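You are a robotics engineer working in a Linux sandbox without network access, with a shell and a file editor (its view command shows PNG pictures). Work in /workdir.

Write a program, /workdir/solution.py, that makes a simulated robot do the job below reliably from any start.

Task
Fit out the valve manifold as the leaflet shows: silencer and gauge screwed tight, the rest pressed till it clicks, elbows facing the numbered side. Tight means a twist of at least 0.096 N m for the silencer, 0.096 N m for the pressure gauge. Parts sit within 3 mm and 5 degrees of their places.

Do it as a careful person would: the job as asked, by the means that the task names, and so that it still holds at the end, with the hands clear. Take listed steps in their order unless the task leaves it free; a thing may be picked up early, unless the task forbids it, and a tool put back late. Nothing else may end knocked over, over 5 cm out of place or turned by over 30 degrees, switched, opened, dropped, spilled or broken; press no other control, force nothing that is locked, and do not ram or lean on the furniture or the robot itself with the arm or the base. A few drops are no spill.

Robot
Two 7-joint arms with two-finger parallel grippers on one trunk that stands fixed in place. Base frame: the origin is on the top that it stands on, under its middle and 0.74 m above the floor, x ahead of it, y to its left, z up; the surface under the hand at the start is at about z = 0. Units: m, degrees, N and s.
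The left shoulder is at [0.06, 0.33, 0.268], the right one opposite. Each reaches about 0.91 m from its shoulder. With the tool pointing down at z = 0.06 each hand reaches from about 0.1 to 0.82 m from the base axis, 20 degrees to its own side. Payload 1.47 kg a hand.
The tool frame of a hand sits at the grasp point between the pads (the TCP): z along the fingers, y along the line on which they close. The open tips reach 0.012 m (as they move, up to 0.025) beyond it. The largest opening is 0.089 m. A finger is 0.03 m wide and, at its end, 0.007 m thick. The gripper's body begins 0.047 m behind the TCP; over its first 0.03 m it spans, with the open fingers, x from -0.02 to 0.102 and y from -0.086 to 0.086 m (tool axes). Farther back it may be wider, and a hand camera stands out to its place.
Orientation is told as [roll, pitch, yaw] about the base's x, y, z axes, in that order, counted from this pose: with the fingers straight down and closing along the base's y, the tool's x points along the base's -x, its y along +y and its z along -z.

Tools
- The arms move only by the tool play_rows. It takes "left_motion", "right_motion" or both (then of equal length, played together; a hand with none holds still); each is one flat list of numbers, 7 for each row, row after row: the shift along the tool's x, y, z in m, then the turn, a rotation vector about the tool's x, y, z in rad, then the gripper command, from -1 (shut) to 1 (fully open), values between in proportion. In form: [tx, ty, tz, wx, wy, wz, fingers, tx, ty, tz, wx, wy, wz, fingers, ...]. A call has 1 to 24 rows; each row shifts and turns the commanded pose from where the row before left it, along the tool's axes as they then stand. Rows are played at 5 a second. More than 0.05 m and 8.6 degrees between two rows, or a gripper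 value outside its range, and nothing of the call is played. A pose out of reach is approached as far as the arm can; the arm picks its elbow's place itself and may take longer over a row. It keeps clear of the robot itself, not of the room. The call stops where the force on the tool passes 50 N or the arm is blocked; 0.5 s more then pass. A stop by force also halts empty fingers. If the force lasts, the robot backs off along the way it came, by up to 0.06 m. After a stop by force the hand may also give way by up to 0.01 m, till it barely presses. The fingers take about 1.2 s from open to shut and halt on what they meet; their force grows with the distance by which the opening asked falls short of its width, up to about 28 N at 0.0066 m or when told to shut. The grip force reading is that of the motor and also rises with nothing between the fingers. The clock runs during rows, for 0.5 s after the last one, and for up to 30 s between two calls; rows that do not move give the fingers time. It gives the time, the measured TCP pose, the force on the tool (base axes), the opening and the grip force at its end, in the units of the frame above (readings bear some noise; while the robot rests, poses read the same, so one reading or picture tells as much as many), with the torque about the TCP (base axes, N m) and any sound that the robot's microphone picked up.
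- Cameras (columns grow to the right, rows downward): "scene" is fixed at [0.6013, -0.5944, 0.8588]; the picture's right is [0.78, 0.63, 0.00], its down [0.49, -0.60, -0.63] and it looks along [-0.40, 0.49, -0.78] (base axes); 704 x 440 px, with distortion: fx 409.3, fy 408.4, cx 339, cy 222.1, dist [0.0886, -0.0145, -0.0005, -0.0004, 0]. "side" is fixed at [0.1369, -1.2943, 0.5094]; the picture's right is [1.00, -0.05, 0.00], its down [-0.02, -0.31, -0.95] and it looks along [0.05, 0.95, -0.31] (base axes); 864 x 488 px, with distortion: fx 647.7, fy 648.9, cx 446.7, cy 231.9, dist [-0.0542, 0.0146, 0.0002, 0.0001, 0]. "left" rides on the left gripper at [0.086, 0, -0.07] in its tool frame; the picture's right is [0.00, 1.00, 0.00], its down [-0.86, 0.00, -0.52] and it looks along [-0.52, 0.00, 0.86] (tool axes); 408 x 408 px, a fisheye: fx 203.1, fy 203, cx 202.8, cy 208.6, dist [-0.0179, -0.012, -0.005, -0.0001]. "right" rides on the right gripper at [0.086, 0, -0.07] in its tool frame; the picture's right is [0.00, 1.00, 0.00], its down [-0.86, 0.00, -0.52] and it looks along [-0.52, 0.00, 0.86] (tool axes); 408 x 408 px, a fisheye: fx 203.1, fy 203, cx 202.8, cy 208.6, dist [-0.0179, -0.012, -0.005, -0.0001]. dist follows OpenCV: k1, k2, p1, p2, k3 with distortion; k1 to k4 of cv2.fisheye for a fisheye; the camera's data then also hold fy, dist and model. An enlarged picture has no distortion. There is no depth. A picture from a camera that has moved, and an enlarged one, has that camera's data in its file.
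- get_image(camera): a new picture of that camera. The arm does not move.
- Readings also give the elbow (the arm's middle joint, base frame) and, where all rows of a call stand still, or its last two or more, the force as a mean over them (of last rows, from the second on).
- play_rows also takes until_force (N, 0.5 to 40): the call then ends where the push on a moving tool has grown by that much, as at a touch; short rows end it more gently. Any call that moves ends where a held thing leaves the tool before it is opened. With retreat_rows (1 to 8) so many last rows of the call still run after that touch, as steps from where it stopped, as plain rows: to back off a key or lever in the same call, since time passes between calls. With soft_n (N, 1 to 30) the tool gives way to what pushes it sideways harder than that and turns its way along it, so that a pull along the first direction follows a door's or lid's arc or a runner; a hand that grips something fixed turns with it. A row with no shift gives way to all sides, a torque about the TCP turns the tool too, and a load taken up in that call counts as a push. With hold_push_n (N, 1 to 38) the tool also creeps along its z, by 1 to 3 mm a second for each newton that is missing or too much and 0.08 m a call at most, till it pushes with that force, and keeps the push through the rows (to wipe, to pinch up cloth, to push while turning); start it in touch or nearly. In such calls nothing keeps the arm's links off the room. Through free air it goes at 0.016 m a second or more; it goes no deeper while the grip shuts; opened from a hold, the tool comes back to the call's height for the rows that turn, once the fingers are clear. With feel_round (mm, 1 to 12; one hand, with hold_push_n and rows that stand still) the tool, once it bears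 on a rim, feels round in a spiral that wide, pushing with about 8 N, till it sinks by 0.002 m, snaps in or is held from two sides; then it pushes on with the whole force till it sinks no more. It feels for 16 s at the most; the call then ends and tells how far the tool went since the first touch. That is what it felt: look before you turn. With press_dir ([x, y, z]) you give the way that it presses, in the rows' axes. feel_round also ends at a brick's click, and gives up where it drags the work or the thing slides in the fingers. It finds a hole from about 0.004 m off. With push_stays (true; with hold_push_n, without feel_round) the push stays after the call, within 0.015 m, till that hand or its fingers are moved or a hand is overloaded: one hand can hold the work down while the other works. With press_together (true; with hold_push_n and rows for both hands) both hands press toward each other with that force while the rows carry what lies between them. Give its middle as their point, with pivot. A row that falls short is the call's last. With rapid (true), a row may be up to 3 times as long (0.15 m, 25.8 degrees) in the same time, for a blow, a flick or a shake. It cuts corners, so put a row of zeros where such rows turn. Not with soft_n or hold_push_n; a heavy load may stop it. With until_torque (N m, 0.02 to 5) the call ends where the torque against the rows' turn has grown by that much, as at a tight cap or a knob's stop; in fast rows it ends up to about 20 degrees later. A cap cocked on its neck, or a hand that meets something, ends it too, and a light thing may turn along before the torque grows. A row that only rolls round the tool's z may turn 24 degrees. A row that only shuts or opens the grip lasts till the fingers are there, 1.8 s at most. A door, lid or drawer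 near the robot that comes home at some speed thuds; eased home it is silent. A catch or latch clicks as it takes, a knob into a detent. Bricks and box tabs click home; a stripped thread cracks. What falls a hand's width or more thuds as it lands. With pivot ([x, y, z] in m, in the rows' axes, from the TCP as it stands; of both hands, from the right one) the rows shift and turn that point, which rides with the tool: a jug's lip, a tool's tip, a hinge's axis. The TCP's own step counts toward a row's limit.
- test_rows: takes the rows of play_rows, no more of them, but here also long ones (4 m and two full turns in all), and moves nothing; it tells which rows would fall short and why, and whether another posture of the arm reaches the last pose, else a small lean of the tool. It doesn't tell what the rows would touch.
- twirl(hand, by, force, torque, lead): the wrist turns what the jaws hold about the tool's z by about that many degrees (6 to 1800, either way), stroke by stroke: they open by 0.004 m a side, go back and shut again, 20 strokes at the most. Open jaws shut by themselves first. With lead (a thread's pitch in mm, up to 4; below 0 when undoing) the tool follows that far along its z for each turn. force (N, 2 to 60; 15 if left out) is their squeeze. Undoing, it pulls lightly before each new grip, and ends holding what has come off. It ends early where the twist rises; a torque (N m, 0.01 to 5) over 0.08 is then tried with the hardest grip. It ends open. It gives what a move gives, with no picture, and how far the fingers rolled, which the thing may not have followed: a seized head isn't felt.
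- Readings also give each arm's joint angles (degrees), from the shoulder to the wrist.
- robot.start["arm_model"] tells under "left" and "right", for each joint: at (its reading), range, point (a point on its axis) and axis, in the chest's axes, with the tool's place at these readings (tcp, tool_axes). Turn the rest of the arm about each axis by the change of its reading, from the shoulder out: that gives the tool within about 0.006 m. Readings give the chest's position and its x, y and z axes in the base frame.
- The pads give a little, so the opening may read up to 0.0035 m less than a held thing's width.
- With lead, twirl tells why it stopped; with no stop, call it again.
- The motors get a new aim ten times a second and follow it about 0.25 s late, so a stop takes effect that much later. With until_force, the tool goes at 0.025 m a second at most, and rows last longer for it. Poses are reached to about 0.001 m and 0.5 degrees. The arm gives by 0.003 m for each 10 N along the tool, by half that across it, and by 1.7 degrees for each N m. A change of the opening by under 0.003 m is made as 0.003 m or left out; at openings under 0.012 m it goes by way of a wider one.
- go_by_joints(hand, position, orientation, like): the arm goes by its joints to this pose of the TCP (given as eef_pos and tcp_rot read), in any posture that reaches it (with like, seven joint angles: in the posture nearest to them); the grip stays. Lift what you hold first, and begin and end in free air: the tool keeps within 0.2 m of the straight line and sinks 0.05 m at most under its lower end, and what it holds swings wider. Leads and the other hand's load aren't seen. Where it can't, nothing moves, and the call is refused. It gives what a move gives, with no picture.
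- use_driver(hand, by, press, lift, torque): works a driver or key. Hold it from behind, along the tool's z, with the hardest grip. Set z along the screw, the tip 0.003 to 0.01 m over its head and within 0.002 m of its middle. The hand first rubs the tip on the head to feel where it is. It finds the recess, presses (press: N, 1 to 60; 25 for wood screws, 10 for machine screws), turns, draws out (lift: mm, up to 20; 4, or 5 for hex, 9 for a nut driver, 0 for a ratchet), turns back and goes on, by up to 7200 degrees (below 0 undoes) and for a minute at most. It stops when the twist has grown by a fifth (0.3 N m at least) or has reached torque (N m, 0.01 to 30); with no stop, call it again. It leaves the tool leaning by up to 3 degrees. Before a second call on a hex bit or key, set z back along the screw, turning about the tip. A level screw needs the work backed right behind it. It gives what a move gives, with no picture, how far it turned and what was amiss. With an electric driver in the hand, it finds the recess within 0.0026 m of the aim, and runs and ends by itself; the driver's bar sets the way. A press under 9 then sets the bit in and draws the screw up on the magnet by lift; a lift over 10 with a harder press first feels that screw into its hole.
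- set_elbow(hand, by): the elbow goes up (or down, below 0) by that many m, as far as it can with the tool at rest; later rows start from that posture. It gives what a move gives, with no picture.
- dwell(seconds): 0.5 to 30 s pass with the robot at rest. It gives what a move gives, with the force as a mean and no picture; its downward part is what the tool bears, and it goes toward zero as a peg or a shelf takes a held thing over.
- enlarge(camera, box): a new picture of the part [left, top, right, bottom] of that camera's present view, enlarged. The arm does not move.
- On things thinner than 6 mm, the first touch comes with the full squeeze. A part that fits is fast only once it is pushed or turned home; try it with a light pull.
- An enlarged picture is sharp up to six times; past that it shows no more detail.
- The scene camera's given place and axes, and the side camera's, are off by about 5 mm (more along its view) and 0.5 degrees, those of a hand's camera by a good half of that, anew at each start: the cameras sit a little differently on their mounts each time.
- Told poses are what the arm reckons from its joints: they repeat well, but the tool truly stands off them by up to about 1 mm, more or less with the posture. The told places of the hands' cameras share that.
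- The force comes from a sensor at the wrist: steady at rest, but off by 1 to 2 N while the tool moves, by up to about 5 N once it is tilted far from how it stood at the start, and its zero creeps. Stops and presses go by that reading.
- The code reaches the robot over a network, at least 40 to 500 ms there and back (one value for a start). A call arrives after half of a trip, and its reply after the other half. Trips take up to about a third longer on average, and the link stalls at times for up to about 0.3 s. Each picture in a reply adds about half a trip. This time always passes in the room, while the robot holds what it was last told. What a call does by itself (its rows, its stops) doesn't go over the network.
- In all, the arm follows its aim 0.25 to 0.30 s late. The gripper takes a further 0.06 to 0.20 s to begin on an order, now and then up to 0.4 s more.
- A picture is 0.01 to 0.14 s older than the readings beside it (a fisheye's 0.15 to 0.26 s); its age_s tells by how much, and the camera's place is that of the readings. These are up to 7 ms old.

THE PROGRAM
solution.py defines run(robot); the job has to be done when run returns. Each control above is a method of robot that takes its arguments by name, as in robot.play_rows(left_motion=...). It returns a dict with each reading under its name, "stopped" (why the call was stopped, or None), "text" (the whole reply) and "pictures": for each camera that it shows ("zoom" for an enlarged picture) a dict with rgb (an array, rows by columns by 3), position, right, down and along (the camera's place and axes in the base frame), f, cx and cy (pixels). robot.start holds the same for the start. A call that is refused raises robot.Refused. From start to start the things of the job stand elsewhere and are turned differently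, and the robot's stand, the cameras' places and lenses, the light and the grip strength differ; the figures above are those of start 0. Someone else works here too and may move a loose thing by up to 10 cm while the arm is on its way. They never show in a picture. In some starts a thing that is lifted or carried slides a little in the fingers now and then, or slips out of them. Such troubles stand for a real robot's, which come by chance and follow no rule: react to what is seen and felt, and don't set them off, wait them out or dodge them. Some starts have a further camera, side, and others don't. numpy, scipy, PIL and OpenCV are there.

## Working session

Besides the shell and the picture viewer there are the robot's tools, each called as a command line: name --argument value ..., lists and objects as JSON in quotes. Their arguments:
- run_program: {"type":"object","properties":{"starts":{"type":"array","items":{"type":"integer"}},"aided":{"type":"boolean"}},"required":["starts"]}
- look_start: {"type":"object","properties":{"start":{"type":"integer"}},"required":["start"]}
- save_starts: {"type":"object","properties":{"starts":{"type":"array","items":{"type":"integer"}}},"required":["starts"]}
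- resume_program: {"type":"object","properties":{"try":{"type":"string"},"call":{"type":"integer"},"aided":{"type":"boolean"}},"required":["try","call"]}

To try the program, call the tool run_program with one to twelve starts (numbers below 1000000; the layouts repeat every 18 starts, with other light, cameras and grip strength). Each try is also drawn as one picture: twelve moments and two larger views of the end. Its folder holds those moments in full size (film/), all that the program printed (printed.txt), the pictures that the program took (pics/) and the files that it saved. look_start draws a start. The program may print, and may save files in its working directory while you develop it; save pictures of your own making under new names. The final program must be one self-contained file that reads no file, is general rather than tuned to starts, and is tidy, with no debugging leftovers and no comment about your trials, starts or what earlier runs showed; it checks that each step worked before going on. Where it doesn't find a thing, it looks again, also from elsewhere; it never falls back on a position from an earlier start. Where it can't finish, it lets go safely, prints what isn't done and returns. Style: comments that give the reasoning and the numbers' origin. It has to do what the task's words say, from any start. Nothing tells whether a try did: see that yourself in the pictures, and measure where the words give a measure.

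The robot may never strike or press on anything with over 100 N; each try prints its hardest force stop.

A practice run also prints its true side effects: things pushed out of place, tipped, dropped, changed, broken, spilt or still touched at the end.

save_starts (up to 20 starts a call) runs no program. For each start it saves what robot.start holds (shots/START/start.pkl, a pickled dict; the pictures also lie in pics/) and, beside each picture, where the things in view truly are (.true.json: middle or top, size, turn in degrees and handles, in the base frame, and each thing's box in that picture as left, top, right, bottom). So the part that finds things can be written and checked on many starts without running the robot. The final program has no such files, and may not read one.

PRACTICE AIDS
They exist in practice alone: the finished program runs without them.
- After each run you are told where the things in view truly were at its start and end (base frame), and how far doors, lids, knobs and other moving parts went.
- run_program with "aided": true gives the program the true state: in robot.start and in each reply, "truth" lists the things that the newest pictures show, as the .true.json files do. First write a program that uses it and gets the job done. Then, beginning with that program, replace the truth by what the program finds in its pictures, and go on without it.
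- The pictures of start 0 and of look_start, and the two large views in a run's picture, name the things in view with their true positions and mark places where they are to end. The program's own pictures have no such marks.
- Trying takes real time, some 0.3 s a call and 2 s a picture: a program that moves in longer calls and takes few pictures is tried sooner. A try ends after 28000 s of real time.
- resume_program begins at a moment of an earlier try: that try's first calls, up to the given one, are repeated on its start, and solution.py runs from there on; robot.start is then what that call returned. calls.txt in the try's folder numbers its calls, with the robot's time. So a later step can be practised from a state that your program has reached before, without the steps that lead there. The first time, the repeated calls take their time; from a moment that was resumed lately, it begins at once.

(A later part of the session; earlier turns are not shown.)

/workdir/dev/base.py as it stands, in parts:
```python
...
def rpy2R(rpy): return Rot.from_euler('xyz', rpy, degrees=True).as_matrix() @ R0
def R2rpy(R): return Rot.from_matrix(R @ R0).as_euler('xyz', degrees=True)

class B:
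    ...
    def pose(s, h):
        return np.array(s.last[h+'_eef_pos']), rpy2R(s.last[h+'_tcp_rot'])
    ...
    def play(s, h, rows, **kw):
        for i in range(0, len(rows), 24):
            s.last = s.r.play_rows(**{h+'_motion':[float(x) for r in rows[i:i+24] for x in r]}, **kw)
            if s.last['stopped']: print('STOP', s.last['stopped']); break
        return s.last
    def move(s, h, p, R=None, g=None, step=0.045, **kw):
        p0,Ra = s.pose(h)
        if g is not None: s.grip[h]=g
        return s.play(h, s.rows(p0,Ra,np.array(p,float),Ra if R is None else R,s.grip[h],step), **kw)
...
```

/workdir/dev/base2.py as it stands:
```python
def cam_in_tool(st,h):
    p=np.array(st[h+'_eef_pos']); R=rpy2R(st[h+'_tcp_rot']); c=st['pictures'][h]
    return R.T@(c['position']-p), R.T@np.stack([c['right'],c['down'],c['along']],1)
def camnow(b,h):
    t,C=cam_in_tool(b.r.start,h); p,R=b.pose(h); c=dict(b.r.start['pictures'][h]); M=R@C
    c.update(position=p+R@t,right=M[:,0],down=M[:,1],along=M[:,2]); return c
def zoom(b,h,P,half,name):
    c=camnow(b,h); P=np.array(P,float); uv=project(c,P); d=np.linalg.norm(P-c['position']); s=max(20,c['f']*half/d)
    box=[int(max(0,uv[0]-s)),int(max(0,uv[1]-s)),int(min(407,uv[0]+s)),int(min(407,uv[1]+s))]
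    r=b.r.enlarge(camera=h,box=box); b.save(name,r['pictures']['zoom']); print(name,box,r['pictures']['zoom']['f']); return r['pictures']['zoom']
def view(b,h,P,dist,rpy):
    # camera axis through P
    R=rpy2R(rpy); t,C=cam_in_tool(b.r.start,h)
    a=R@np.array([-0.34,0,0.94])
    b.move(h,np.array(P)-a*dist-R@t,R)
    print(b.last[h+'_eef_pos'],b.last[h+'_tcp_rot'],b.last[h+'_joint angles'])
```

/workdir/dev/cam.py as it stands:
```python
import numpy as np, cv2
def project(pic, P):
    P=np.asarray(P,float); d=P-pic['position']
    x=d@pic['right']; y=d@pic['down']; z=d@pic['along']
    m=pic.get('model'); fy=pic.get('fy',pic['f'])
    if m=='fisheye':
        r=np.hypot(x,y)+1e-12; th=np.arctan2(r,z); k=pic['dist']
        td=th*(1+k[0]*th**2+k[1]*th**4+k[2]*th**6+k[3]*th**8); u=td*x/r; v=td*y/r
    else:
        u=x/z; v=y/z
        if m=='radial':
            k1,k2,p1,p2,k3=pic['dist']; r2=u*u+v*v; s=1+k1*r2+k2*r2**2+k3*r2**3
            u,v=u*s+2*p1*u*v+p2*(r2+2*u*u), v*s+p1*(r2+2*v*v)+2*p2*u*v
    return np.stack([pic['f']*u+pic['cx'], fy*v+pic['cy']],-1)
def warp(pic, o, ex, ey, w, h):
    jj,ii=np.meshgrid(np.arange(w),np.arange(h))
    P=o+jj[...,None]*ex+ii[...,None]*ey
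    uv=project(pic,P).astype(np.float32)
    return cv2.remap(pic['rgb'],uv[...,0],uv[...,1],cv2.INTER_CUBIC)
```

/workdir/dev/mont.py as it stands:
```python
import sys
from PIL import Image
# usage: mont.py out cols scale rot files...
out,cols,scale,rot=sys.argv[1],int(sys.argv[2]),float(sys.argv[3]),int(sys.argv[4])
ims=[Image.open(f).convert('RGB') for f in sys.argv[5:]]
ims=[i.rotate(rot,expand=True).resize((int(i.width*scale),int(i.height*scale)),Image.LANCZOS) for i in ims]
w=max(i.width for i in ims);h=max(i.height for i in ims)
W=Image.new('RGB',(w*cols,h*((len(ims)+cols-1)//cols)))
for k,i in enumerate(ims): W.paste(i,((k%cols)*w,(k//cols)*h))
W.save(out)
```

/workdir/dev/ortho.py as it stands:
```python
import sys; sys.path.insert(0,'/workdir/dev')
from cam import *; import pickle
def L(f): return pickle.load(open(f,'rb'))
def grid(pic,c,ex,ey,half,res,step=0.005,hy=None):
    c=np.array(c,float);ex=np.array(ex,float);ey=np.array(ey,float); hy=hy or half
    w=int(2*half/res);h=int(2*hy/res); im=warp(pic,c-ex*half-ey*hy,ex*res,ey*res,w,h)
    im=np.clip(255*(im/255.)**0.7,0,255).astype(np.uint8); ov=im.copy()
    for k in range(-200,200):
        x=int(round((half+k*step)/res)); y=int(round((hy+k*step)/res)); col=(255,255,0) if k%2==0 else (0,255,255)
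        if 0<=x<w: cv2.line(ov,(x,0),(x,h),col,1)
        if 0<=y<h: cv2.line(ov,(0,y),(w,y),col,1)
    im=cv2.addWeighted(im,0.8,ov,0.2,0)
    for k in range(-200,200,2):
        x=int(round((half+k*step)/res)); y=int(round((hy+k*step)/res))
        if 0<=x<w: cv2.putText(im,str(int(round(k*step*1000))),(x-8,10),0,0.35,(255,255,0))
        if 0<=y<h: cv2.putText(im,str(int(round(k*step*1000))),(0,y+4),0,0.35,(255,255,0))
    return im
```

View /tmp/a.png

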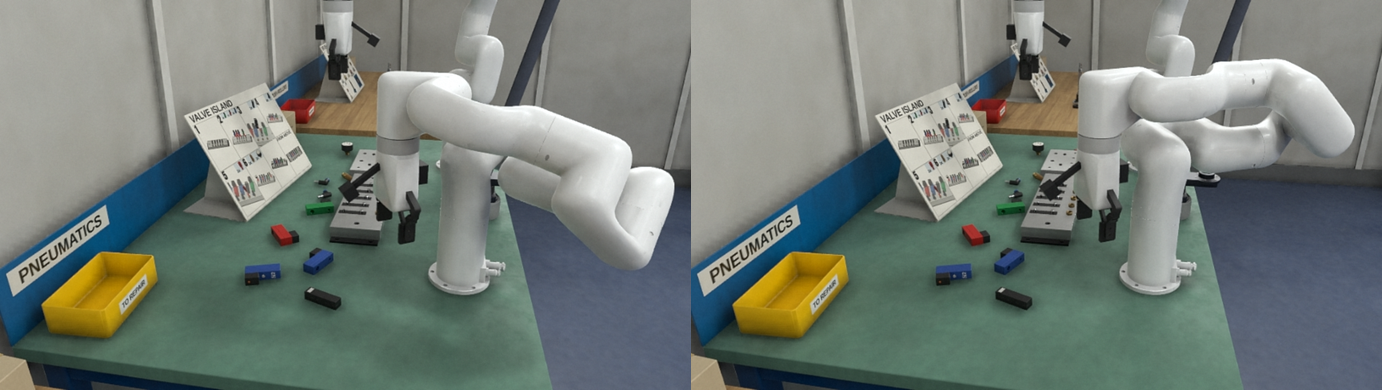

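```bash
cd /workdir; cat > dev/kin0.py <<'EOF'
def rot(axis, deg):
    x, y, z = np.asarray(axis, float) / np.linalg.norm(axis)
    K = np.array([[0, -z, y], [z, 0, -x], [-y, x, 0]])
    a = math.radians(deg)
    return np.eye(3) + math.sin(a) * K + (1 - math.cos(a)) * K @ K
def rotvec(R): return cv2.Rodrigues(R)[0].ravel()
X,Y,Z=np.eye(3)
class Chain:
    def __init__(s, start, h):
        m=start['arm_model'][h]; c=np.array(start['chest position'])
        s.at=np.array(m['at']); s.range=np.array(m['range']); s.point=np.array(m['point'])+c
        s.axis=np.array(m['axis']); s.tcp=np.array(m['tcp'])+c
        s.R=Rot.from_matrix(np.array(m['tool_axes']).T).as_matrix(); s.sign=1 if h=='left' else -1
    def fk(s,q):
        R=np.eye(3); t=np.zeros(3); P=[];A=[]
        for p,a,d in zip(s.point,s.axis,q-s.at):
            P.append(R@p+t); A.append(R@a)
            Q=rot(a,d); t=t+R@(p-Q@p); R=R@Q
        return R@s.tcp+t, R@s.R, np.array(P), np.array(A)
    def ik(s,p,R,q=None):
        if q is None:
            d=p-0.25*R[:,2]-s.point[0]
            q=np.array([-s.sign*math.degrees(math.atan2(d[1],d[0])),0,0,120,0,60,0.])
        q=np.array(q,float); free=[0,1,3,4,5,6]
        for i in range(60):
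            pp,RR,P,A=s.fk(q); e=np.r_[p-pp,0.3*rotvec(R@RR.T)]
            if np.linalg.norm(e)<2e-4: return q
            J=np.vstack([np.cross(A,pp-P).T,0.3*A.T])[:,free]
            dq=np.degrees(J.T@np.linalg.solve(J@J.T+1e-4*np.eye(6),e))
            q[free]+=dq*min(1,30/np.abs(dq).max())
        return None
def frame(z,x):
    z=np.array(z,float)/np.linalg.norm(z); x=np.array(x,float); x=x-z*(x@z); x/=np.linalg.norm(x)
    return np.stack([x,np.cross(z,x),z],1)
EOF
cat > dev/e5.py <<'EOF'
def run(robot):
    b=B(robot); ch={h:Chain(robot.start,h) for h in ('left','right')}
    def show(h,tag=''):
        print(tag,h,b.last['t'],b.last[h+'_eef_pos'],b.last[h+'_tcp_rot'],b.last[h+'_joint angles'],b.last[h+'_elbow'],[l for l in b.last['text'].split('\n') if 'short' in l or 'stop' in l])
    def jmove(h,p,R,g=None):
        c=ch[h]; p0,Ra=b.pose(h); p=np.array(p,float)
        q0=c.ik(p0,Ra); q1=c.ik(p,R)
        q0[6]+=360*round((b.last[h+'_joint angles'][6]-q0[6])/360); q1[6]=(q1[6]+180)%360-180
        if g is not None: b.grip[h]=g
        rows=[]; pa=p0; n=int(max(np.abs(q1-q0).max()/6,np.linalg.norm(p-p0)/0.04))+1
        for i in range(1,n+1):
            Rb=c.fk(q0+(q1-q0)*i/n)[1] if i<n else R; pb=p0+(p-p0)*i/n
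            rows+=b.rows(pa,Ra,pb,Rb,b.grip[h],0.049,8.5); pa,Ra=pb,Rb
        b.play(h,rows); print('   nominal',q1.round(0), 'target',p.round(4),R2rpy(R).round(1)); show(h)
    jmove('left',[0.35,0.3,0.2],rpy2R([0,0,90]))
    for i in range(2): b.play('left',[[0,0,0,0,0,0,1]]); show('left','zero')
    for d in (0.0005,0.0005,0.0005,-0.0005,-0.0005,-0.0005): b.play('left',[[d,0,0,0,0,0,1]]); show('left',d)
    jmove('right',[0.35,-0.3,0.2],rpy2R([0,0,-90]))
    H=np.array([0.36,0,0.15]); s=math.sqrt(.5)
    zA=np.array([0,-s,-s]); zB=np.array([0,s,-s])
    RA=frame(zA,zB); 
    pA=H-zA*0.019+zB*0.016
    jmove('left',pA,RA,g=-0.82)
    for sx in (1,-1):
        RB=frame(zB,[sx,0,0])
        jmove('right',H-zB*0.10,RB,g=-0.4)
        robot.get_image(camera='right'); robot.get_image(camera='left')
        b.move('right',H-zB*0.027,RB,step=0.02); show('right','in'); print((H-zB*0.027).round(4))
        robot.get_image(camera='right'); robot.get_image(camera='left')
        b.move('right',H-zB*0.10,RB,step=0.02)
    jmove('right',[0.3,-0.3,0.2],rpy2R([0,0,0]))
    jmove('left',[0.3,0.5,0.2],rpy2R([0,0,180]))
    for yaw,lean in ((180,25),(0,-25)):
        R=rot(Y,25)@rpy2R([0,0,yaw+1])
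        jmove('left',np.array([0.18,0.33,0.03])-R[:,2]*0.12,R)
        b.move('left',[0.18,0.33,0.06]); show('left','near')
        b.move('left',np.array([0.18,0.33,0.03])-R[:,2]*0.12)
    jmove('left',[0.3,-0.2,0.25],rpy2R([0,0,90]))
EOF
cat dev/base.py dev/cam.py dev/base2.py dev/kin0.py dev/e5.py > solution.py
```

```text
(no output)
```

run_program --starts '[9]'

```text
start 9: the program ran to its end; ended at 83 s after 40 calls; force stops 1, the hardest at 53 N; side effects: none; picture: runs/007_start9/film.png
truly, at the start (base frame, m): solenoid valve middle [0.366, 0.327, 0.01], turned 122.0 degrees; solenoid valve middle [0.466, 0.22, 0.01], turned 2.0 degrees; solenoid valve middle [0.459, 0.398, 0.01], turned -105.0 degrees; blanking plate middle [0.32, 0.458, 0.009], turned -111.0 degrees; solenoid valve middle [0.421, 0.058, 0.01], turned 79.0 degrees; elbow fitting middle [0.43, -0.031, 0.007], turned 129.0 degrees; elbow fitting middle [0.188, -0.085, 0.007], turned -2.0 degrees; elbow fitting middle [0.456, -0.126, 0.007], turned 79.0 degrees; elbow fitting middle [0.314, -0.181, 0.007], turned -100.0 degrees; port stopper middle [0.293, -0.451, 0.007], turned 33.0 degrees; pressure gauge middle [0.428, -0.399, 0.02], turned -88.0 degrees; silencer middle [0.386, -0.172, 0.008], turned -133.0 degrees; leaflet middle [0.646, -0.065, 0.133], turned -99.0 degrees
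truly, at the end (base frame, m): solenoid valve middle [0.366, 0.327, 0.01], turned 122.0 degrees; solenoid valve middle [0.466, 0.22, 0.01], turned 2.0 degrees; solenoid valve middle [0.459, 0.398, 0.01], turned -105.0 degrees; blanking plate middle [0.32, 0.458, 0.009], turned -111.0 degrees; solenoid valve middle [0.421, 0.058, 0.01], turned 79.0 degrees; elbow fitting middle [0.43, -0.031, 0.007], turned 129.0 degrees; elbow fitting middle [0.188, -0.085, 0.007], turned -2.0 degrees; elbow fitting middle [0.456, -0.126, 0.007], turned 79.0 degrees; elbow fitting middle [0.314, -0.181, 0.007], turned -100.0 degrees; port stopper middle [0.293, -0.451, 0.007], turned 33.0 degrees; pressure gauge middle [0.428, -0.399, 0.02], turned -88.0 degrees; silencer middle [0.386, -0.172, 0.008], turned -133.0 degrees; leaflet middle [0.646, -0.065, 0.133], turned -99.0 degrees
.557] []
in right 28.8 [0.3606, -0.019, 0.1699] [-45.0, -0.2, -179.9] [24.7, -11.9, 9.2, 149.0, 73.6, 39.8, -24.6] [0.048, -0.3262, 0.5649] []
[ 0.36   -0.0191  0.1691]
   nominal [ 24. -24.   0. 152.  59.  49. 164.] target [ 0.36   -0.0707  0.2207] [45.  0.  0.]
 right 38.7 [0.3595, -0.0714, 0.2201] [45.1, -0.3, 0.0] [3.1, -25.4, 18.2, 151.0, 65.5, 56.0, 159.9] [-0.021, -0.3181, 0.554] []
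in right 40.9 [0.3599, -0.0188, 0.1684] [44.6, -0.1, 0.2] [7.6, -12.9, 25.8, 148.7, 75.9, 42.7, 154.3] [0.038, -0.3099, 0.5641] []
[ 0.36   -0.0191  0.1691]
   nominal [   7.  -47.    0.  160.    0.   68. -173.] target [ 0.3 -0.3  0.2] [0. 0. 0.]
 right 56.7 [0.3014, -0.3006, 0.2002] [0.0, 0.4, 0.3] [44.2, -54.8, -31.6, 157.8, -26.2, 74.6, -148.0] [-0.0741, -0.499, 0.4731] []
   nominal [-35. -34.   0. 152.  -0.  62. -35.] target [0.3 0.5 0.2] [  0.   0. 180.]
 left 61.0 [0.2998, 0.4999, 0.1993] [0.2, -0.1, -179.9] [10.8, -44.9, -40.4, 150.5, -29.0, 69.5, -9.1] [-0.1091, 0.397, 0.5039] []
   nominal [  0. -32.   0. 160.  -0.  77.   1.] target [0.2307 0.33   0.1388] [  -0.5  -25.  -178.9]
 left 63.3 [0.2302, 0.3296, 0.1386] [-0.6, -25.1, -179.2] [23.6, -34.7, -23.2, 159.9, -10.4, 78.3, 12.3] [-0.0481, 0.3999, 0.5359] []
near left 64.7 [0.1809, 0.3301, 0.0603] [-0.4, -25.1, -179.2] [21.1, -34.3, -26.6, 174.8, -15.5, 63.4, 13.0] [-0.049, 0.3979, 0.537] []
   nominal [   0.  -32.    0.  160.   -0.   77. -179.] target [0.2307 0.33   0.1388] [ 0.5 25.   1.1]
 left 73.6 [0.2303, 0.3299, 0.1388] [0.5, 25.0, 1.3] [62.2, -60.0, -58.7, 157.3, -34.1, 92.3, -138.9] [-0.012, 0.563, 0.438] []
near left 74.9 [0.1885, 0.3295, 0.0746] [0.6, 25.1, 1.5] [55.4, -61.3, -66.1, 169.2, -43.9, 84.8, -138.6] [-0.0409, 0.5601, 0.427] ["left hand out of reach, approached as far as the arm can: row 3 (row 3: the arm would meet the robot's body; short by 0.017 m and 0.0 degrees)"]
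STOP stopped in row 2 (right hand): the force on the tool passed its limit at 53 N (the readings are from after the stop) (hand on the other arm); the commanded pose is now the measured one
   nominal [ 66.  21.   0.  85.  -0.  73. -24.] target [ 0.3  -0.2   0.25] [ 0.  0. 90.]
 left 82.9 [0.2946, -0.1811, 0.2375] [-1.4, 4.2, 86.5] [92.8, 16.2, -31.5, 98.7, 10.5, 63.5, -35.2] [0.081, 0.2041, 0.5368] ['stops so far: 1, the hardest at 53 N', 'stopped in row 2 (right hand): the force on the tool passed its limit at 53 N (the readings are from after the stop) (hand on the other arm); the commanded pose is now the measured one']
```

```bash
cd /workdir; cat $(ls -d runs/* | tail -1)/printed.txt
```

```text
   nominal [  6. -35.   0. 153.  -0.  62. -84.] target [0.35 0.3  0.2 ] [ 0.  0. 90.]
 left 3.5 [0.3496, 0.2996, 0.2001] [0.1, 0.1, 90.1] [48.1, -43.7, -37.1, 151.2, -26.5, 68.4, -60.1] [-0.0312, 0.4791, 0.5091] []
zero left 4.5 [0.3496, 0.2996, 0.2001] [0.1, 0.0, 90.0] [48.1, -43.7, -37.1, 151.2, -26.5, 68.5, -60.1] [-0.0312, 0.4791, 0.5091] []
zero left 5.4 [0.3496, 0.2996, 0.2001] [0.1, 0.0, 90.0] [48.1, -43.7, -37.1, 151.2, -26.5, 68.5, -60.1] [-0.0312, 0.4791, 0.5091] []
0.0005 left 6.3 [0.3496, 0.2996, 0.2001] [0.1, 0.0, 90.0] [48.1, -43.7, -37.1, 151.2, -26.5, 68.5, -60.1] [-0.0312, 0.4791, 0.5091] []
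0.0005 left 7.3 [0.3502, 0.2985, 0.2002] [0.2, 0.0, 90.0] [48.3, -43.3, -37.1, 151.1, -26.4, 68.3, -60.1] [-0.03, 0.478, 0.5099] []
0.0005 left 8.3 [0.3502, 0.2985, 0.2003] [0.1, 0.0, 90.0] [48.3, -43.4, -37.1, 151.1, -26.4, 68.3, -60.1] [-0.0299, 0.4789, 0.5101] []
-0.0005 left 9.2 [0.3502, 0.2985, 0.2003] [0.1, 0.0, 90.0] [48.3, -43.4, -37.1, 151.1, -26.4, 68.3, -60.1] [-0.0299, 0.4789, 0.5101] []
-0.0005 left 10.2 [0.3505, 0.2997, 0.2] [0.1, 0.0, 90.0] [48.2, -43.4, -37.2, 151.1, -26.4, 68.4, -60.2] [-0.0299, 0.4789, 0.5101] []
-0.0005 left 11.1 [0.3504, 0.2997, 0.2] [0.1, 0.0, 90.0] [48.2, -43.4, -37.2, 151.1, -26.4, 68.4, -60.2] [-0.0299, 0.4789, 0.5101] []
   nominal [  6. -35.   0. 153.   0.  62. -84.] target [ 0.35 -0.3   0.2 ] [  0.   0. -90.]
 right 15.9 [0.3499, -0.3002, 0.2003] [-0.3, 0.1, -90.0] [9.5, -34.5, -3.4, 152.4, -2.0, 62.4, -82.3] [-0.0609, -0.3531, 0.539] []
   nominal [ 34. -10.   0. 150.  76.  37.  61.] target [0.36   0.0247 0.1521] [ -0. -45. -90.]
 left 22.4 [0.36, 0.0254, 0.1522] [0.3, -44.8, -90.1] [62.5, -11.4, -27.6, 150.5, 71.7, 32.1, 63.4] [0.0759, 0.3522, 0.5639] []
   nominal [ 24. -24.   0. 152.  59.  49. -16.] target [ 0.36   -0.0707  0.2207] [-45.   0. 180.]
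 right 26.6 [0.3603, -0.0709, 0.2203] [-45.0, 0.4, 179.9] [19.1, -24.2, 4.2, 151.5, 60.7, 50.1, -17.0] [-0.0091, -0.3497, 0.557] []
in right 28.8 [0.3606, -0.019, 0.1699] [-45.0, -0.2, -179.9] [24.7, -11.9, 9.2, 149.0, 73.6, 39.8, -24.6] [0.048, -0.3262, 0.5649] []
[ 0.36   -0.0191  0.1691]
   nominal [ 24. -24.   0. 152.  59.  49. 164.] target [ 0.36   -0.0707  0.2207] [45.  0.  0.]
 right 38.7 [0.3595, -0.0714, 0.2201] [45.1, -0.3, 0.0] [3.1, -25.4, 18.2, 151.0, 65.5, 56.0, 159.9] [-0.021, -0.3181, 0.554] []
in right 40.9 [0.3599, -0.0188, 0.1684] [44.6, -0.1, 0.2] [7.6, -12.9, 25.8, 148.7, 75.9, 42.7, 154.3] [0.038, -0.3099, 0.5641] []
[ 0.36   -0.0191  0.1691]
   nominal [   7.  -47.    0.  160.    0.   68. -173.] target [ 0.3 -0.3  0.2] [0. 0. 0.]
 right 56.7 [0.3014, -0.3006, 0.2002] [0.0, 0.4, 0.3] [44.2, -54.8, -31.6, 157.8, -26.2, 74.6, -148.0] [-0.0741, -0.499, 0.4731] []
   nominal [-35. -34.   0. 152.  -0.  62. -35.] target [0.3 0.5 0.2] [  0.   0. 180.]
 left 61.0 [0.2998, 0.4999, 0.1993] [0.2, -0.1, -179.9] [10.8, -44.9, -40.4, 150.5, -29.0, 69.5, -9.1] [-0.1091, 0.397, 0.5039] []
   nominal [  0. -32.   0. 160.  -0.  77.   1.] target [0.2307 0.33   0.1388] [  -0.5  -25.  -178.9]
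 left 63.3 [0.2302, 0.3296, 0.1386] [-0.6, -25.1, -179.2] [23.6, -34.7, -23.2, 159.9, -10.4, 78.3, 12.3] [-0.0481, 0.3999, 0.5359] []
near left 64.7 [0.1809, 0.3301, 0.0603] [-0.4, -25.1, -179.2] [21.1, -34.3, -26.6, 174.8, -15.5, 63.4, 13.0] [-0.049, 0.3979, 0.537] []
   nominal [   0.  -32.    0.  160.   -0.   77. -179.] target [0.2307 0.33   0.1388] [ 0.5 25.   1.1]
 left 73.6 [0.2303, 0.3299, 0.1388] [0.5, 25.0, 1.3] [62.2, -60.0, -58.7, 157.3, -34.1, 92.3, -138.9] [-0.012, 0.563, 0.438] []
near left 74.9 [0.1885, 0.3295, 0.0746] [0.6, 25.1, 1.5] [55.4, -61.3, -66.1, 169.2, -43.9, 84.8, -138.6] [-0.0409, 0.5601, 0.427] ["left hand out of reach, approached as far as the arm can: row 3 (row 3: the arm would meet the robot's body; short by 0.017 m and 0.0 degrees)"]
STOP stopped in row 2 (right hand): the force on the tool passed its limit at 53 N (the readings are from after the stop) (hand on the other arm); the commanded pose is now the measured one
   nominal [ 66.  21.   0.  85.  -0.  73. -24.] target [ 0.3  -0.2   0.25] [ 0.  0. 90.]
 left 82.9 [0.2946, -0.1811, 0.2375] [-1.4, 4.2, 86.5] [92.8, 16.2, -31.5, 98.7, 10.5, 63.5, -35.2] [0.081, 0.2041, 0.5368] ['stops so far: 1, the hardest at 53 N', 'stopped in row 2 (right hand): the force on the tool passed its limit at 53 N (the readings are from after the stop) (hand on the other arm); the commanded pose is now the measured one']
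```

```bash
cd /workdir/runs/007_start9; ls pics/*.png; python3 ../../dev/mont.py /tmp/a.png 4 0.85 180 $(ls pics/0*.png | grep -v 000_)
```

```text
pics/000_left.png
pics/000_right.png
pics/000_scene.png
pics/000_side.png
pics/018_right.png
pics/019_left.png
pics/021_right.png
pics/022_left.png
pics/027_right.png
pics/028_left.png
pics/030_right.png
pics/031_left.png
```

View /tmp/a.png

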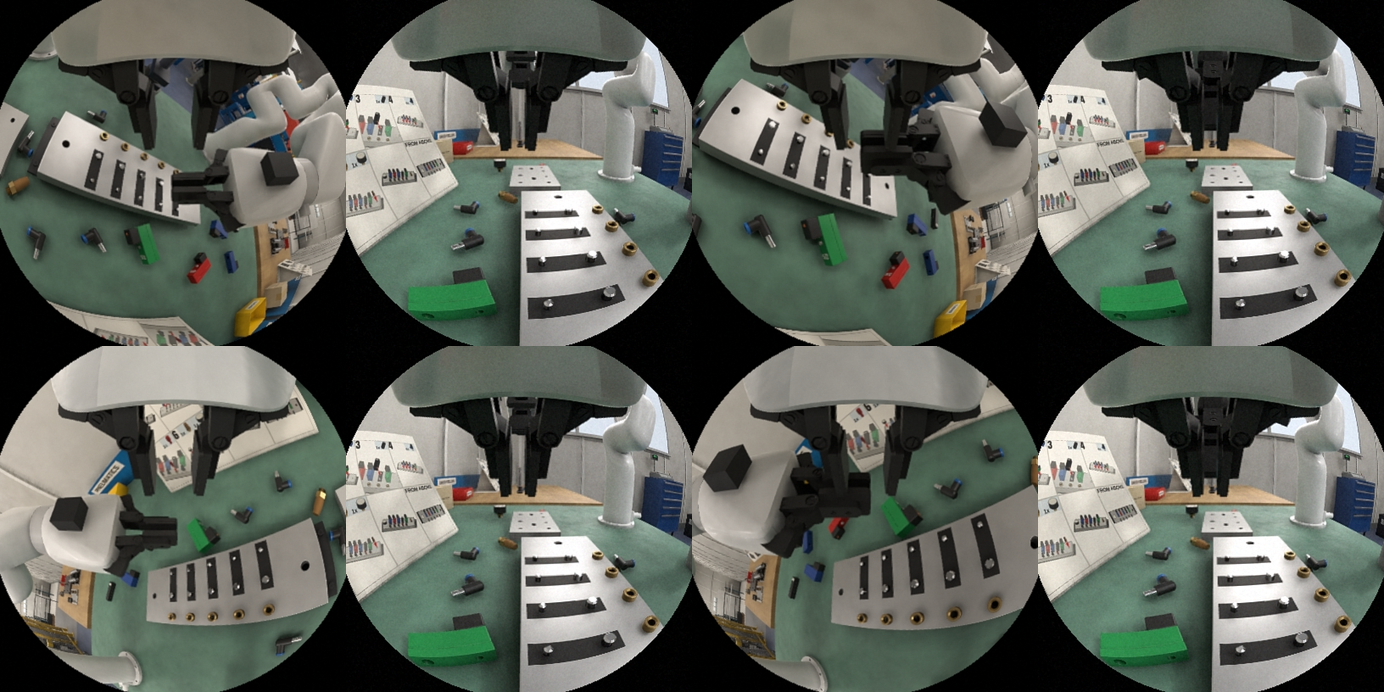

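```bash
cd /workdir; cat > dev/e6.py <<'EOF'
def run(robot):
    b=B(robot); ch={h:Chain(robot.start,h) for h in ('left','right')}
    def jrows(h,p,R,n=None):
        c=ch[h]; p0,Ra=b.pose(h); p=np.array(p,float)
        q0=c.ik(p0,Ra); q1=c.ik(p,R)
        q0[6]+=360*round((b.last[h+'_joint angles'][6]-q0[6])/360); q1[6]=(q1[6]+180)%360-180
        rows=[]; pa=p0; n=int(max(abs(q1[6]-q0[6])/8,np.linalg.norm(p-p0)/0.04))+1
        for i in range(1,n+1):
            Rb=c.fk(q0+(q1-q0)*i/n)[1] if i<n else R; pb=p0+(p-p0)*i/n
            rows+=b.rows(pa,Ra,pb,Rb,1,0.049,8.5); pa,Ra=pb,Rb
        return rows
    def both(l,r):
        n=max(len(l),len(r)); l=l+[[0]*6+[1]]*(n-len(l)); r=r+[[0]*6+[1]]*(n-len(r))
        for i in range(0,n,24):
            b.last=robot.play_rows(left_motion=[float(x) for w in l[i:i+24] for x in w],right_motion=[float(x) for w in r[i:i+24] for x in w])
    D={'start':{k:v for k,v in robot.start.items()},'views':[]}
    def shot(h,tag,box=None):
        r=robot.get_image(camera=h) if box is None else robot.enlarge(camera=h,box=box)
        D['views'].append(dict(h=h,tag=tag,pic=r['pictures'][h if box is None else 'zoom'],pose=b.pose(h),q=b.last[h+'_joint angles'],truth=r.get('truth')))
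    both(jrows('left',[0.36,0.55,0.3],rpy2R([0,0,90])),jrows('right',[0.36,-0.55,0.3],rpy2R([0,0,-90])))
    shot('left','outer'); shot('right','outer')
    for h,s in (('left',1),('right',-1)):
        b.play(h,jrows(h,[0.30,s*0.03,0.26],rpy2R([0,0,s*45])))
        for k in range(3):
            if k: b.play(h,[[0,0,0,0,0,-s*math.radians(22.5),1]]*4)
            shot(h,'mid%d'%k); shot(h,'zoom%d'%k,[88,30,318,260])
        b.play(h,jrows(h,[0.33,s*0.36,0.3],rpy2R([0,0,s*180])))
        shot(h,'side')
    pickle.dump(D,open('survey.pkl','wb'))
EOF
cat dev/base.py dev/cam.py dev/base2.py dev/kin0.py dev/e6.py > solution.py
```

```text
(no output)
```

run_program --starts '[20,25,26,27,32,33]' --aided true

```text
start 20: the program ran to its end; ended at 36 s after 25 calls; force stops 0; side effects: none; picture: runs/008_start20/film.png
truly, at the start (base frame, m): solenoid valve middle [0.4, 0.194, 0.01], turned 55.0 degrees; solenoid valve middle [0.293, 0.196, 0.01], turned -38.0 degrees; solenoid valve middle [0.415, 0.101, 0.01], turned 47.0 degrees; blanking plate middle [0.32, 0.404, 0.009], turned -72.0 degrees; solenoid valve middle [0.191, 0.255, 0.01], turned -147.0 degrees; elbow fitting middle [0.42, -0.538, 0.007], turned 75.0 degrees; elbow fitting middle [0.239, -0.274, 0.007], turned -150.0 degrees; elbow fitting middle [0.455, -0.379, 0.007], turned -62.0 degrees; elbow fitting middle [0.244, -0.56, 0.007], turned -25.0 degrees; port stopper middle [0.411, -0.095, 0.007], turned -89.0 degrees; pressure gauge middle [0.358, -0.552, 0.02], turned 12.0 degrees; silencer middle [0.395, -0.436, 0.008], turned -8.0 degrees; leaflet middle [0.624, -0.081, 0.133], turned -97.0 degrees
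truly, at the end (base frame, m): solenoid valve middle [0.4, 0.194, 0.01], turned 55.0 degrees; solenoid valve middle [0.293, 0.196, 0.01], turned -38.0 degrees; solenoid valve middle [0.415, 0.101, 0.01], turned 47.0 degrees; blanking plate middle [0.32, 0.404, 0.009], turned -72.0 degrees; solenoid valve middle [0.191, 0.255, 0.01], turned -147.0 degrees; elbow fitting middle [0.42, -0.538, 0.007], turned 75.0 degrees; elbow fitting middle [0.239, -0.274, 0.007], turned -150.0 degrees; elbow fitting middle [0.455, -0.379, 0.007], turned -62.0 degrees; elbow fitting middle [0.244, -0.56, 0.007], turned -25.0 degrees; port stopper middle [0.411, -0.095, 0.007], turned -89.0 degrees; pressure gauge middle [0.358, -0.552, 0.02], turned 12.0 degrees; silencer middle [0.395, -0.436, 0.008], turned -8.0 degrees

start 25: the program ran to its end; ended at 27 s after 25 calls; force stops 0; side effects: none; picture: runs/008_start25/film.png
truly, at the start (base frame, m): solenoid valve middle [0.482, 0.311, 0.01], turned 123.0 degrees; solenoid valve middle [0.324, 0.255, 0.01], turned -57.0 degrees; solenoid valve middle [0.448, 0.084, 0.01], turned 50.0 degrees; blanking plate middle [0.4, 0.445, 0.009], turned -146.0 degrees; solenoid valve middle [0.105, 0.218, 0.01], turned -152.0 degrees; elbow fitting middle [0.183, -0.519, 0.007], turned -86.0 degrees; elbow fitting middle [0.346, -0.276, 0.01], turned -97.0 degrees; elbow fitting middle [0.482, -0.589, 0.007], turned 38.0 degrees; elbow fitting middle [0.517, -0.353, 0.007], turned -72.0 degrees; port stopper middle [0.148, -0.239, 0.007], turned 105.0 degrees; pressure gauge middle [0.215, -0.393, 0.02], turned -105.0 degrees; silencer middle [0.438, -0.193, 0.008], turned -46.0 degrees; leaflet middle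 [0.638, 0.028, 0.133], turned -96.0 degrees
truly, at the end (base frame, m): solenoid valve middle [0.482, 0.311, 0.01], turned 123.0 degrees; solenoid valve middle [0.324, 0.255, 0.01], turned -57.0 degrees; solenoid valve middle [0.448, 0.084, 0.01], turned 50.0 degrees; blanking plate middle [0.4, 0.445, 0.009], turned -146.0 degrees; solenoid valve middle [0.105, 0.218, 0.01], turned -152.0 degrees; elbow fitting middle [0.183, -0.519, 0.007], turned -86.0 degrees; elbow fitting middle [0.346, -0.276, 0.01], turned -97.0 degrees; elbow fitting middle [0.482, -0.589, 0.007], turned 38.0 degrees; elbow fitting middle [0.517, -0.353, 0.007], turned -72.0 degrees; port stopper middle [0.148, -0.239, 0.007], turned 105.0 degrees; pressure gauge middle [0.215, -0.393, 0.02], turned -105.0 degrees; silencer middle [0.438, -0.193, 0.008], turned -46.0 degrees

start 26: the program ran to its end; ended at 28 s after 25 calls; force stops 0; side effects: none; picture: runs/008_start26/film.png
truly, at the start (base frame, m): solenoid valve middle [0.41, 0.197, 0.01], turned 72.0 degrees; solenoid valve middle [0.259, 0.22, 0.01], turned 158.0 degrees; solenoid valve middle [0.364, 0.335, 0.01], turned -144.0 degrees; blanking plate middle [0.521, 0.422, 0.009], turned -55.0 degrees; solenoid valve middle [0.441, -0.035, 0.01], turned 159.0 degrees; elbow fitting middle [0.201, -0.055, 0.007], turned 151.0 degrees; elbow fitting middle [0.474, -0.434, 0.007], turned 117.0 degrees; elbow fitting middle [0.17, -0.365, 0.007], turned 60.0 degrees; elbow fitting middle [0.428, -0.2, 0.007], turned 134.0 degrees; port stopper middle [0.224, -0.303, 0.007], turned -73.0 degrees; pressure gauge middle [0.293, -0.559, 0.02], turned -90.0 degrees; silencer middle [0.338, -0.288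, 0.008], turned -95.0 degrees; leaflet middle [0.602, -0.174, 0.133], turned -91.0 degrees
truly, at the end (base frame, m): solenoid valve middle [0.41, 0.197, 0.01], turned 72.0 degrees; solenoid valve middle [0.259, 0.22, 0.01], turned 158.0 degrees; solenoid valve middle [0.364, 0.335, 0.01], turned -144.0 degrees; blanking plate middle [0.521, 0.422, 0.009], turned -55.0 degrees; solenoid valve middle [0.441, -0.035, 0.01], turned 159.0 degrees; elbow fitting middle [0.201, -0.055, 0.007], turned 151.0 degrees; elbow fitting middle [0.474, -0.434, 0.007], turned 117.0 degrees; elbow fitting middle [0.17, -0.365, 0.007], turned 60.0 degrees; elbow fitting middle [0.428, -0.2, 0.007], turned 134.0 degrees; port stopper middle [0.224, -0.303, 0.007], turned -73.0 degrees; pressure gauge middle [0.293, -0.559, 0.02], turned -90.0 degrees; silencer middle [0.338, -0.288, 0.008], turned -95.0 degrees; leaflet middle [0.602, -0.174, 0.133], turned -91.0 degrees

start 27: the program ran to its end; ended at 42 s after 25 calls; force stops 0; side effects: none; picture: runs/008_start27/film.png
truly, at the start (base frame, m): solenoid valve middle [0.366, 0.327, 0.01], turned 122.0 degrees; solenoid valve middle [0.466, 0.22, 0.01], turned 2.0 degrees; solenoid valve middle [0.459, 0.399, 0.01], turned -105.0 degrees; blanking plate middle [0.319, 0.458, 0.009], turned -111.0 degrees; solenoid valve middle [0.421, 0.058, 0.01], turned 79.0 degrees; elbow fitting middle [0.43, -0.031, 0.007], turned 129.0 degrees; elbow fitting middle [0.188, -0.084, 0.007], turned -2.0 degrees; elbow fitting middle [0.456, -0.126, 0.007], turned 79.0 degrees; elbow fitting middle [0.314, -0.181, 0.007], turned -100.0 degrees; port stopper middle [0.293, -0.451, 0.007], turned 33.0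 degrees; pressure gauge middle [0.428, -0.399, 0.02], turned -88.0 degrees; silencer middle [0.386, -0.172, 0.008], turned -133.0 degrees; leaflet middle [0.646, -0.065, 0.133], turned -99.0 degrees
truly, at the end (base frame, m): solenoid valve middle [0.366, 0.327, 0.01], turned 122.0 degrees; solenoid valve middle [0.466, 0.22, 0.01], turned 2.0 degrees; solenoid valve middle [0.459, 0.399, 0.01], turned -105.0 degrees; blanking plate middle [0.319, 0.458, 0.009], turned -111.0 degrees; solenoid valve middle [0.421, 0.058, 0.01], turned 79.0 degrees; elbow fitting middle [0.43, -0.031, 0.007], turned 129.0 degrees; elbow fitting middle [0.188, -0.084, 0.007], turned -2.0 degrees; elbow fitting middle [0.456, -0.126, 0.007], turned 79.0 degrees; elbow fitting middle [0.314, -0.181, 0.007], turned -100.0 degrees; port stopper middle [0.293, -0.451, 0.007], turned 33.0 degrees; pressure gauge middle [0.428, -0.399, 0.02], turned -88.0 degrees; silencer middle [0.386, -0.172, 0.008], turned -133.0 degrees

start 32: the program ran to its end; ended at 30 s after 25 calls; force stops 0; side effects: none; picture: runs/008_start32/film.png
truly, at the start (base frame, m): solenoid valve middle [0.289, 0.442, 0.01], turned -103.0 degrees; solenoid valve middle [0.356, 0.13, 0.01], turned -56.0 degrees; solenoid valve middle [0.407, 0.525, 0.01], turned -120.0 degrees; blanking plate middle [0.193, 0.317, 0.009], turned -2.0 degrees; solenoid valve middle [0.117, 0.553, 0.01], turned -162.0 degrees; elbow fitting middle [0.159, 0.057, 0.007], turned 103.0 degrees; elbow fitting middle [0.253, -0.126, 0.009], turned -106.0 degrees; elbow fitting middle [0.156, -0.289, 0.007], turned 9.0 degrees; elbow fitting middle [0.465, -0.064, 0.007], turned 176.0 degrees; port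 stopper middle [0.309, -0.426, 0.007], turned -105.0 degrees; pressure gauge middle [0.33, 0.02, 0.02], turned -73.0 degrees; silencer middle [0.36, -0.243, 0.008], turned -111.0 degrees; leaflet middle [0.565, 0.216, 0.133], turned -80.0 degrees; bench bin middle [0.675, 0.59, 0.03], turned -87.0 degrees
truly, at the end (base frame, m): solenoid valve middle [0.289, 0.442, 0.01], turned -103.0 degrees; solenoid valve middle [0.356, 0.13, 0.01], turned -56.0 degrees; solenoid valve middle [0.407, 0.525, 0.01], turned -120.0 degrees; blanking plate middle [0.193, 0.317, 0.009], turned -2.0 degrees; solenoid valve middle [0.117, 0.553, 0.01], turned -162.0 degrees; elbow fitting middle [0.159, 0.057, 0.007], turned 103.0 degrees; elbow fitting middle [0.253, -0.126, 0.009], turned -106.0 degrees; elbow fitting middle [0.156, -0.289, 0.007], turned 9.0 degrees; elbow fitting middle [0.465, -0.064, 0.007], turned 176.0 degrees; port stopper middle [0.309, -0.426, 0.007], turned -105.0 degrees; pressure gauge middle [0.33, 0.02, 0.02], turned -73.0 degrees; silencer middle [0.36, -0.243, 0.008], turned -111.0 degrees; leaflet middle [0.565, 0.216, 0.133], turned -80.0 degrees; supply carton middle [0.675, -0.43, 0.05], turned -94.0 degrees

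start 33: the program ran to its end; ended at 41 s after 27 calls; force stops 0; side effects: none; picture: runs/008_start33/film.png
truly, at the start (base frame, m): solenoid valve middle [0.358, 0.247, 0.01], turned 33.0 degrees; solenoid valve middle [0.396, -0.139, 0.01], turned -18.0 degrees; solenoid valve middle [0.283, 0.128, 0.01], turned -68.0 degrees; blanking plate middle [0.24, 0.015, 0.009], turned 89.0 degrees; solenoid valve middle [0.495, 0.053, 0.01], turned -67.0 degrees; elbow fitting middle [0.306, -0.726, 0.007], turned 67.0 degrees; elbow fitting middle [0.339, -0.295, 0.007], turned 159.0 degrees; elbow fitting middle [0.054, -0.507, 0.007], turned -175.0 degrees; elbow fitting middle [0.191, -0.42, 0.014], turned 166.0 degrees; port stopper middle [0.146, -0.593, 0.007], turned -109.0 degrees; pressure gauge middle [0.368, -0.471, 0.016], turned 178.0 degrees; silencer middle [0.374, -0.408, 0.008], turned -165.0 degrees; leaflet middle [0.607, -0.313, 0.133], turned -98.0 degrees
truly, at the end (base frame, m): solenoid valve middle [0.358, 0.247, 0.01], turned 33.0 degrees; solenoid valve middle [0.396, -0.139, 0.01], turned -18.0 degrees; solenoid valve middle [0.283, 0.128, 0.01], turned -68.0 degrees; blanking plate middle [0.24, 0.015, 0.009], turned 89.0 degrees; solenoid valve middle [0.495, 0.053, 0.01], turned -67.0 degrees; elbow fitting middle [0.306, -0.726, 0.007], turned 67.0 degrees; elbow fitting middle [0.339, -0.295, 0.007], turned 159.0 degrees; elbow fitting middle [0.054, -0.507, 0.007], turned -175.0 degrees; elbow fitting middle [0.191, -0.42, 0.014], turned 166.0 degrees; port stopper middle [0.146, -0.593, 0.007], turned -109.0 degrees; pressure gauge middle [0.368, -0.471, 0.016], turned 178.0 degrees; silencer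 middle [0.374, -0.408, 0.008], turned -165.0 degrees; leaflet middle [0.607, -0.313, 0.133], turned -98.0 degrees
```

```bash
cd /workdir; ls -d runs/*; ls -la --time-style=full-iso runs/*/survey.pkl
```

```text
runs/002_start1
runs/003_start1
runs/004_start1
runs/005_start1
runs/006_start9
runs/007_start9
runs/008_start20
runs/008_start25
runs/008_start26
runs/008_start27
runs/008_start32
runs/008_start33
-rw-r--r-- 1 agent agent 11232355 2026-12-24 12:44:24.417275758 +0000 runs/008_start20/survey.pkl
-rw-r--r-- 1 agent agent 11232354 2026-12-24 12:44:15.237276170 +0000 runs/008_start25/survey.pkl
-rw-r--r-- 1 agent agent 11232489 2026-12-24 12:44:16.673276105 +0000 runs/008_start26/survey.pkl
-rw-r--r-- 1 agent agent 11232350 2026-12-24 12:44:30.617275479 +0000 runs/008_start27/survey.pkl
-rw-r--r-- 1 agent agent 11233455 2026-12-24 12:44:45.561274808 +0000 runs/008_start32/survey.pkl
-rw-r--r-- 1 agent agent 11233490 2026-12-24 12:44:58.265274237 +0000 runs/008_start33/survey.pkl
```

```bash
cd /workdir; python3 -c "
import sys; sys.path.insert(0,'dev')
from ortho import *
rows=[]
for s in (20,25,26,27,32,33):
    D=L(f'runs/008_start{s}/survey.pkl'); res=0.002; w,h=800,310
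    jj,ii=np.meshgrid(np.arange(w),np.arange(h)); P=np.stack([0.62-ii*res,0.8-jj*res,0*ii+0.005],-1)
    best=np.full((h,w),-9.); out=np.zeros((h,w,3),np.uint8)
    for v in D['views']:
        p=v['pic']
        if 'model' not in p: continue
        uv=project(p,P).astype(np.float32); im=cv2.remap(p['rgb'],uv[...,0],uv[...,1],cv2.INTER_CUBIC)
        d=P-p['position']; sc=-d[...,2]/np.linalg.norm(d,axis=-1); sc[(uv[...,1]>235)|(np.hypot(uv[...,0]-203,uv[...,1]-208)>198)]=-9
        m=sc>best; out[m]=im[m]; best[m]=sc[m]
    rows.append(out)
cv2.imwrite('/tmp/a.png',np.vstack([np.hstack(rows[i:i+2]) for i in (0,2,4)])[...,::-1])
D=L(f'runs/008_start33/survey.pkl'); V=[v['pic']['rgb'] for v in D['views']]; print([(v['h'],v['tag'],v['q']) for v in D['views']])
cv2.imwrite('/tmp/b.png',cv2.resize(np.vstack([np.hstack(V[i:i+4]) for i in (0,4,8,12)]),None,fx=0.7,fy=0.7,interpolation=cv2.INTER_AREA)[...,::-1])
"
```

```text
[('left', 'outer', [-8.1, -22.9, -23.5, 125.5, -9.3, 76.0, -117.8]), ('right', 'outer', [-25.1, -21.1, -9.3, 125.5, -3.6, 75.4, -122.8]), ('left', 'mid0', [22.0, -19.9, 26.0, 129.7, 9.0, 68.3, -91.5]), ('left', 'zoom0', [22.0, -19.9, 26.0, 129.7, 9.0, 68.3, -91.5]), ('left', 'mid1', [5.8, -23.6, 39.6, 129.1, 15.6, 70.1, -6.9]), ('left', 'zoom1', [5.8, -23.6, 39.6, 129.1, 15.6, 70.1, -6.9]), ('left', 'mid2', [-14.2, -33.3, 54.0, 128.0, 27.5, 75.0, 72.0]), ('left', 'zoom2', [-14.2, -33.3, 54.0, 128.0, 27.5, 75.0, 72.0]), ('left', 'side', [-8.8, -42.1, 1.6, 140.7, 1.4, 81.0, -7.5]), ('right', 'mid0', [3.5, -24.7, 41.5, 129.2, 17.0, 70.7, -98.7]), ('right', 'zoom0', [3.5, -24.7, 41.5, 129.2, 17.0, 70.7, -98.7]), ('right', 'mid1', [-15.8, -35.1, 55.0, 128.0, 29.0, 76.0, -18.9]), ('right', 'zoom1', [-15.8, -35.1, 55.0, 128.0, 29.0, 76.0, -18.9]), ('right', 'mid2',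 [-32.5, -53.5, 60.7, 126.1, 44.4, 87.9, 57.5]), ('right', 'zoom2', [-32.5, -53.5, 60.7, 126.1, 44.4, 87.9, 57.5]), ('right', 'side', [-29.2, -43.0, 16.3, 139.7, 11.4, 82.4, -19.0])]
```

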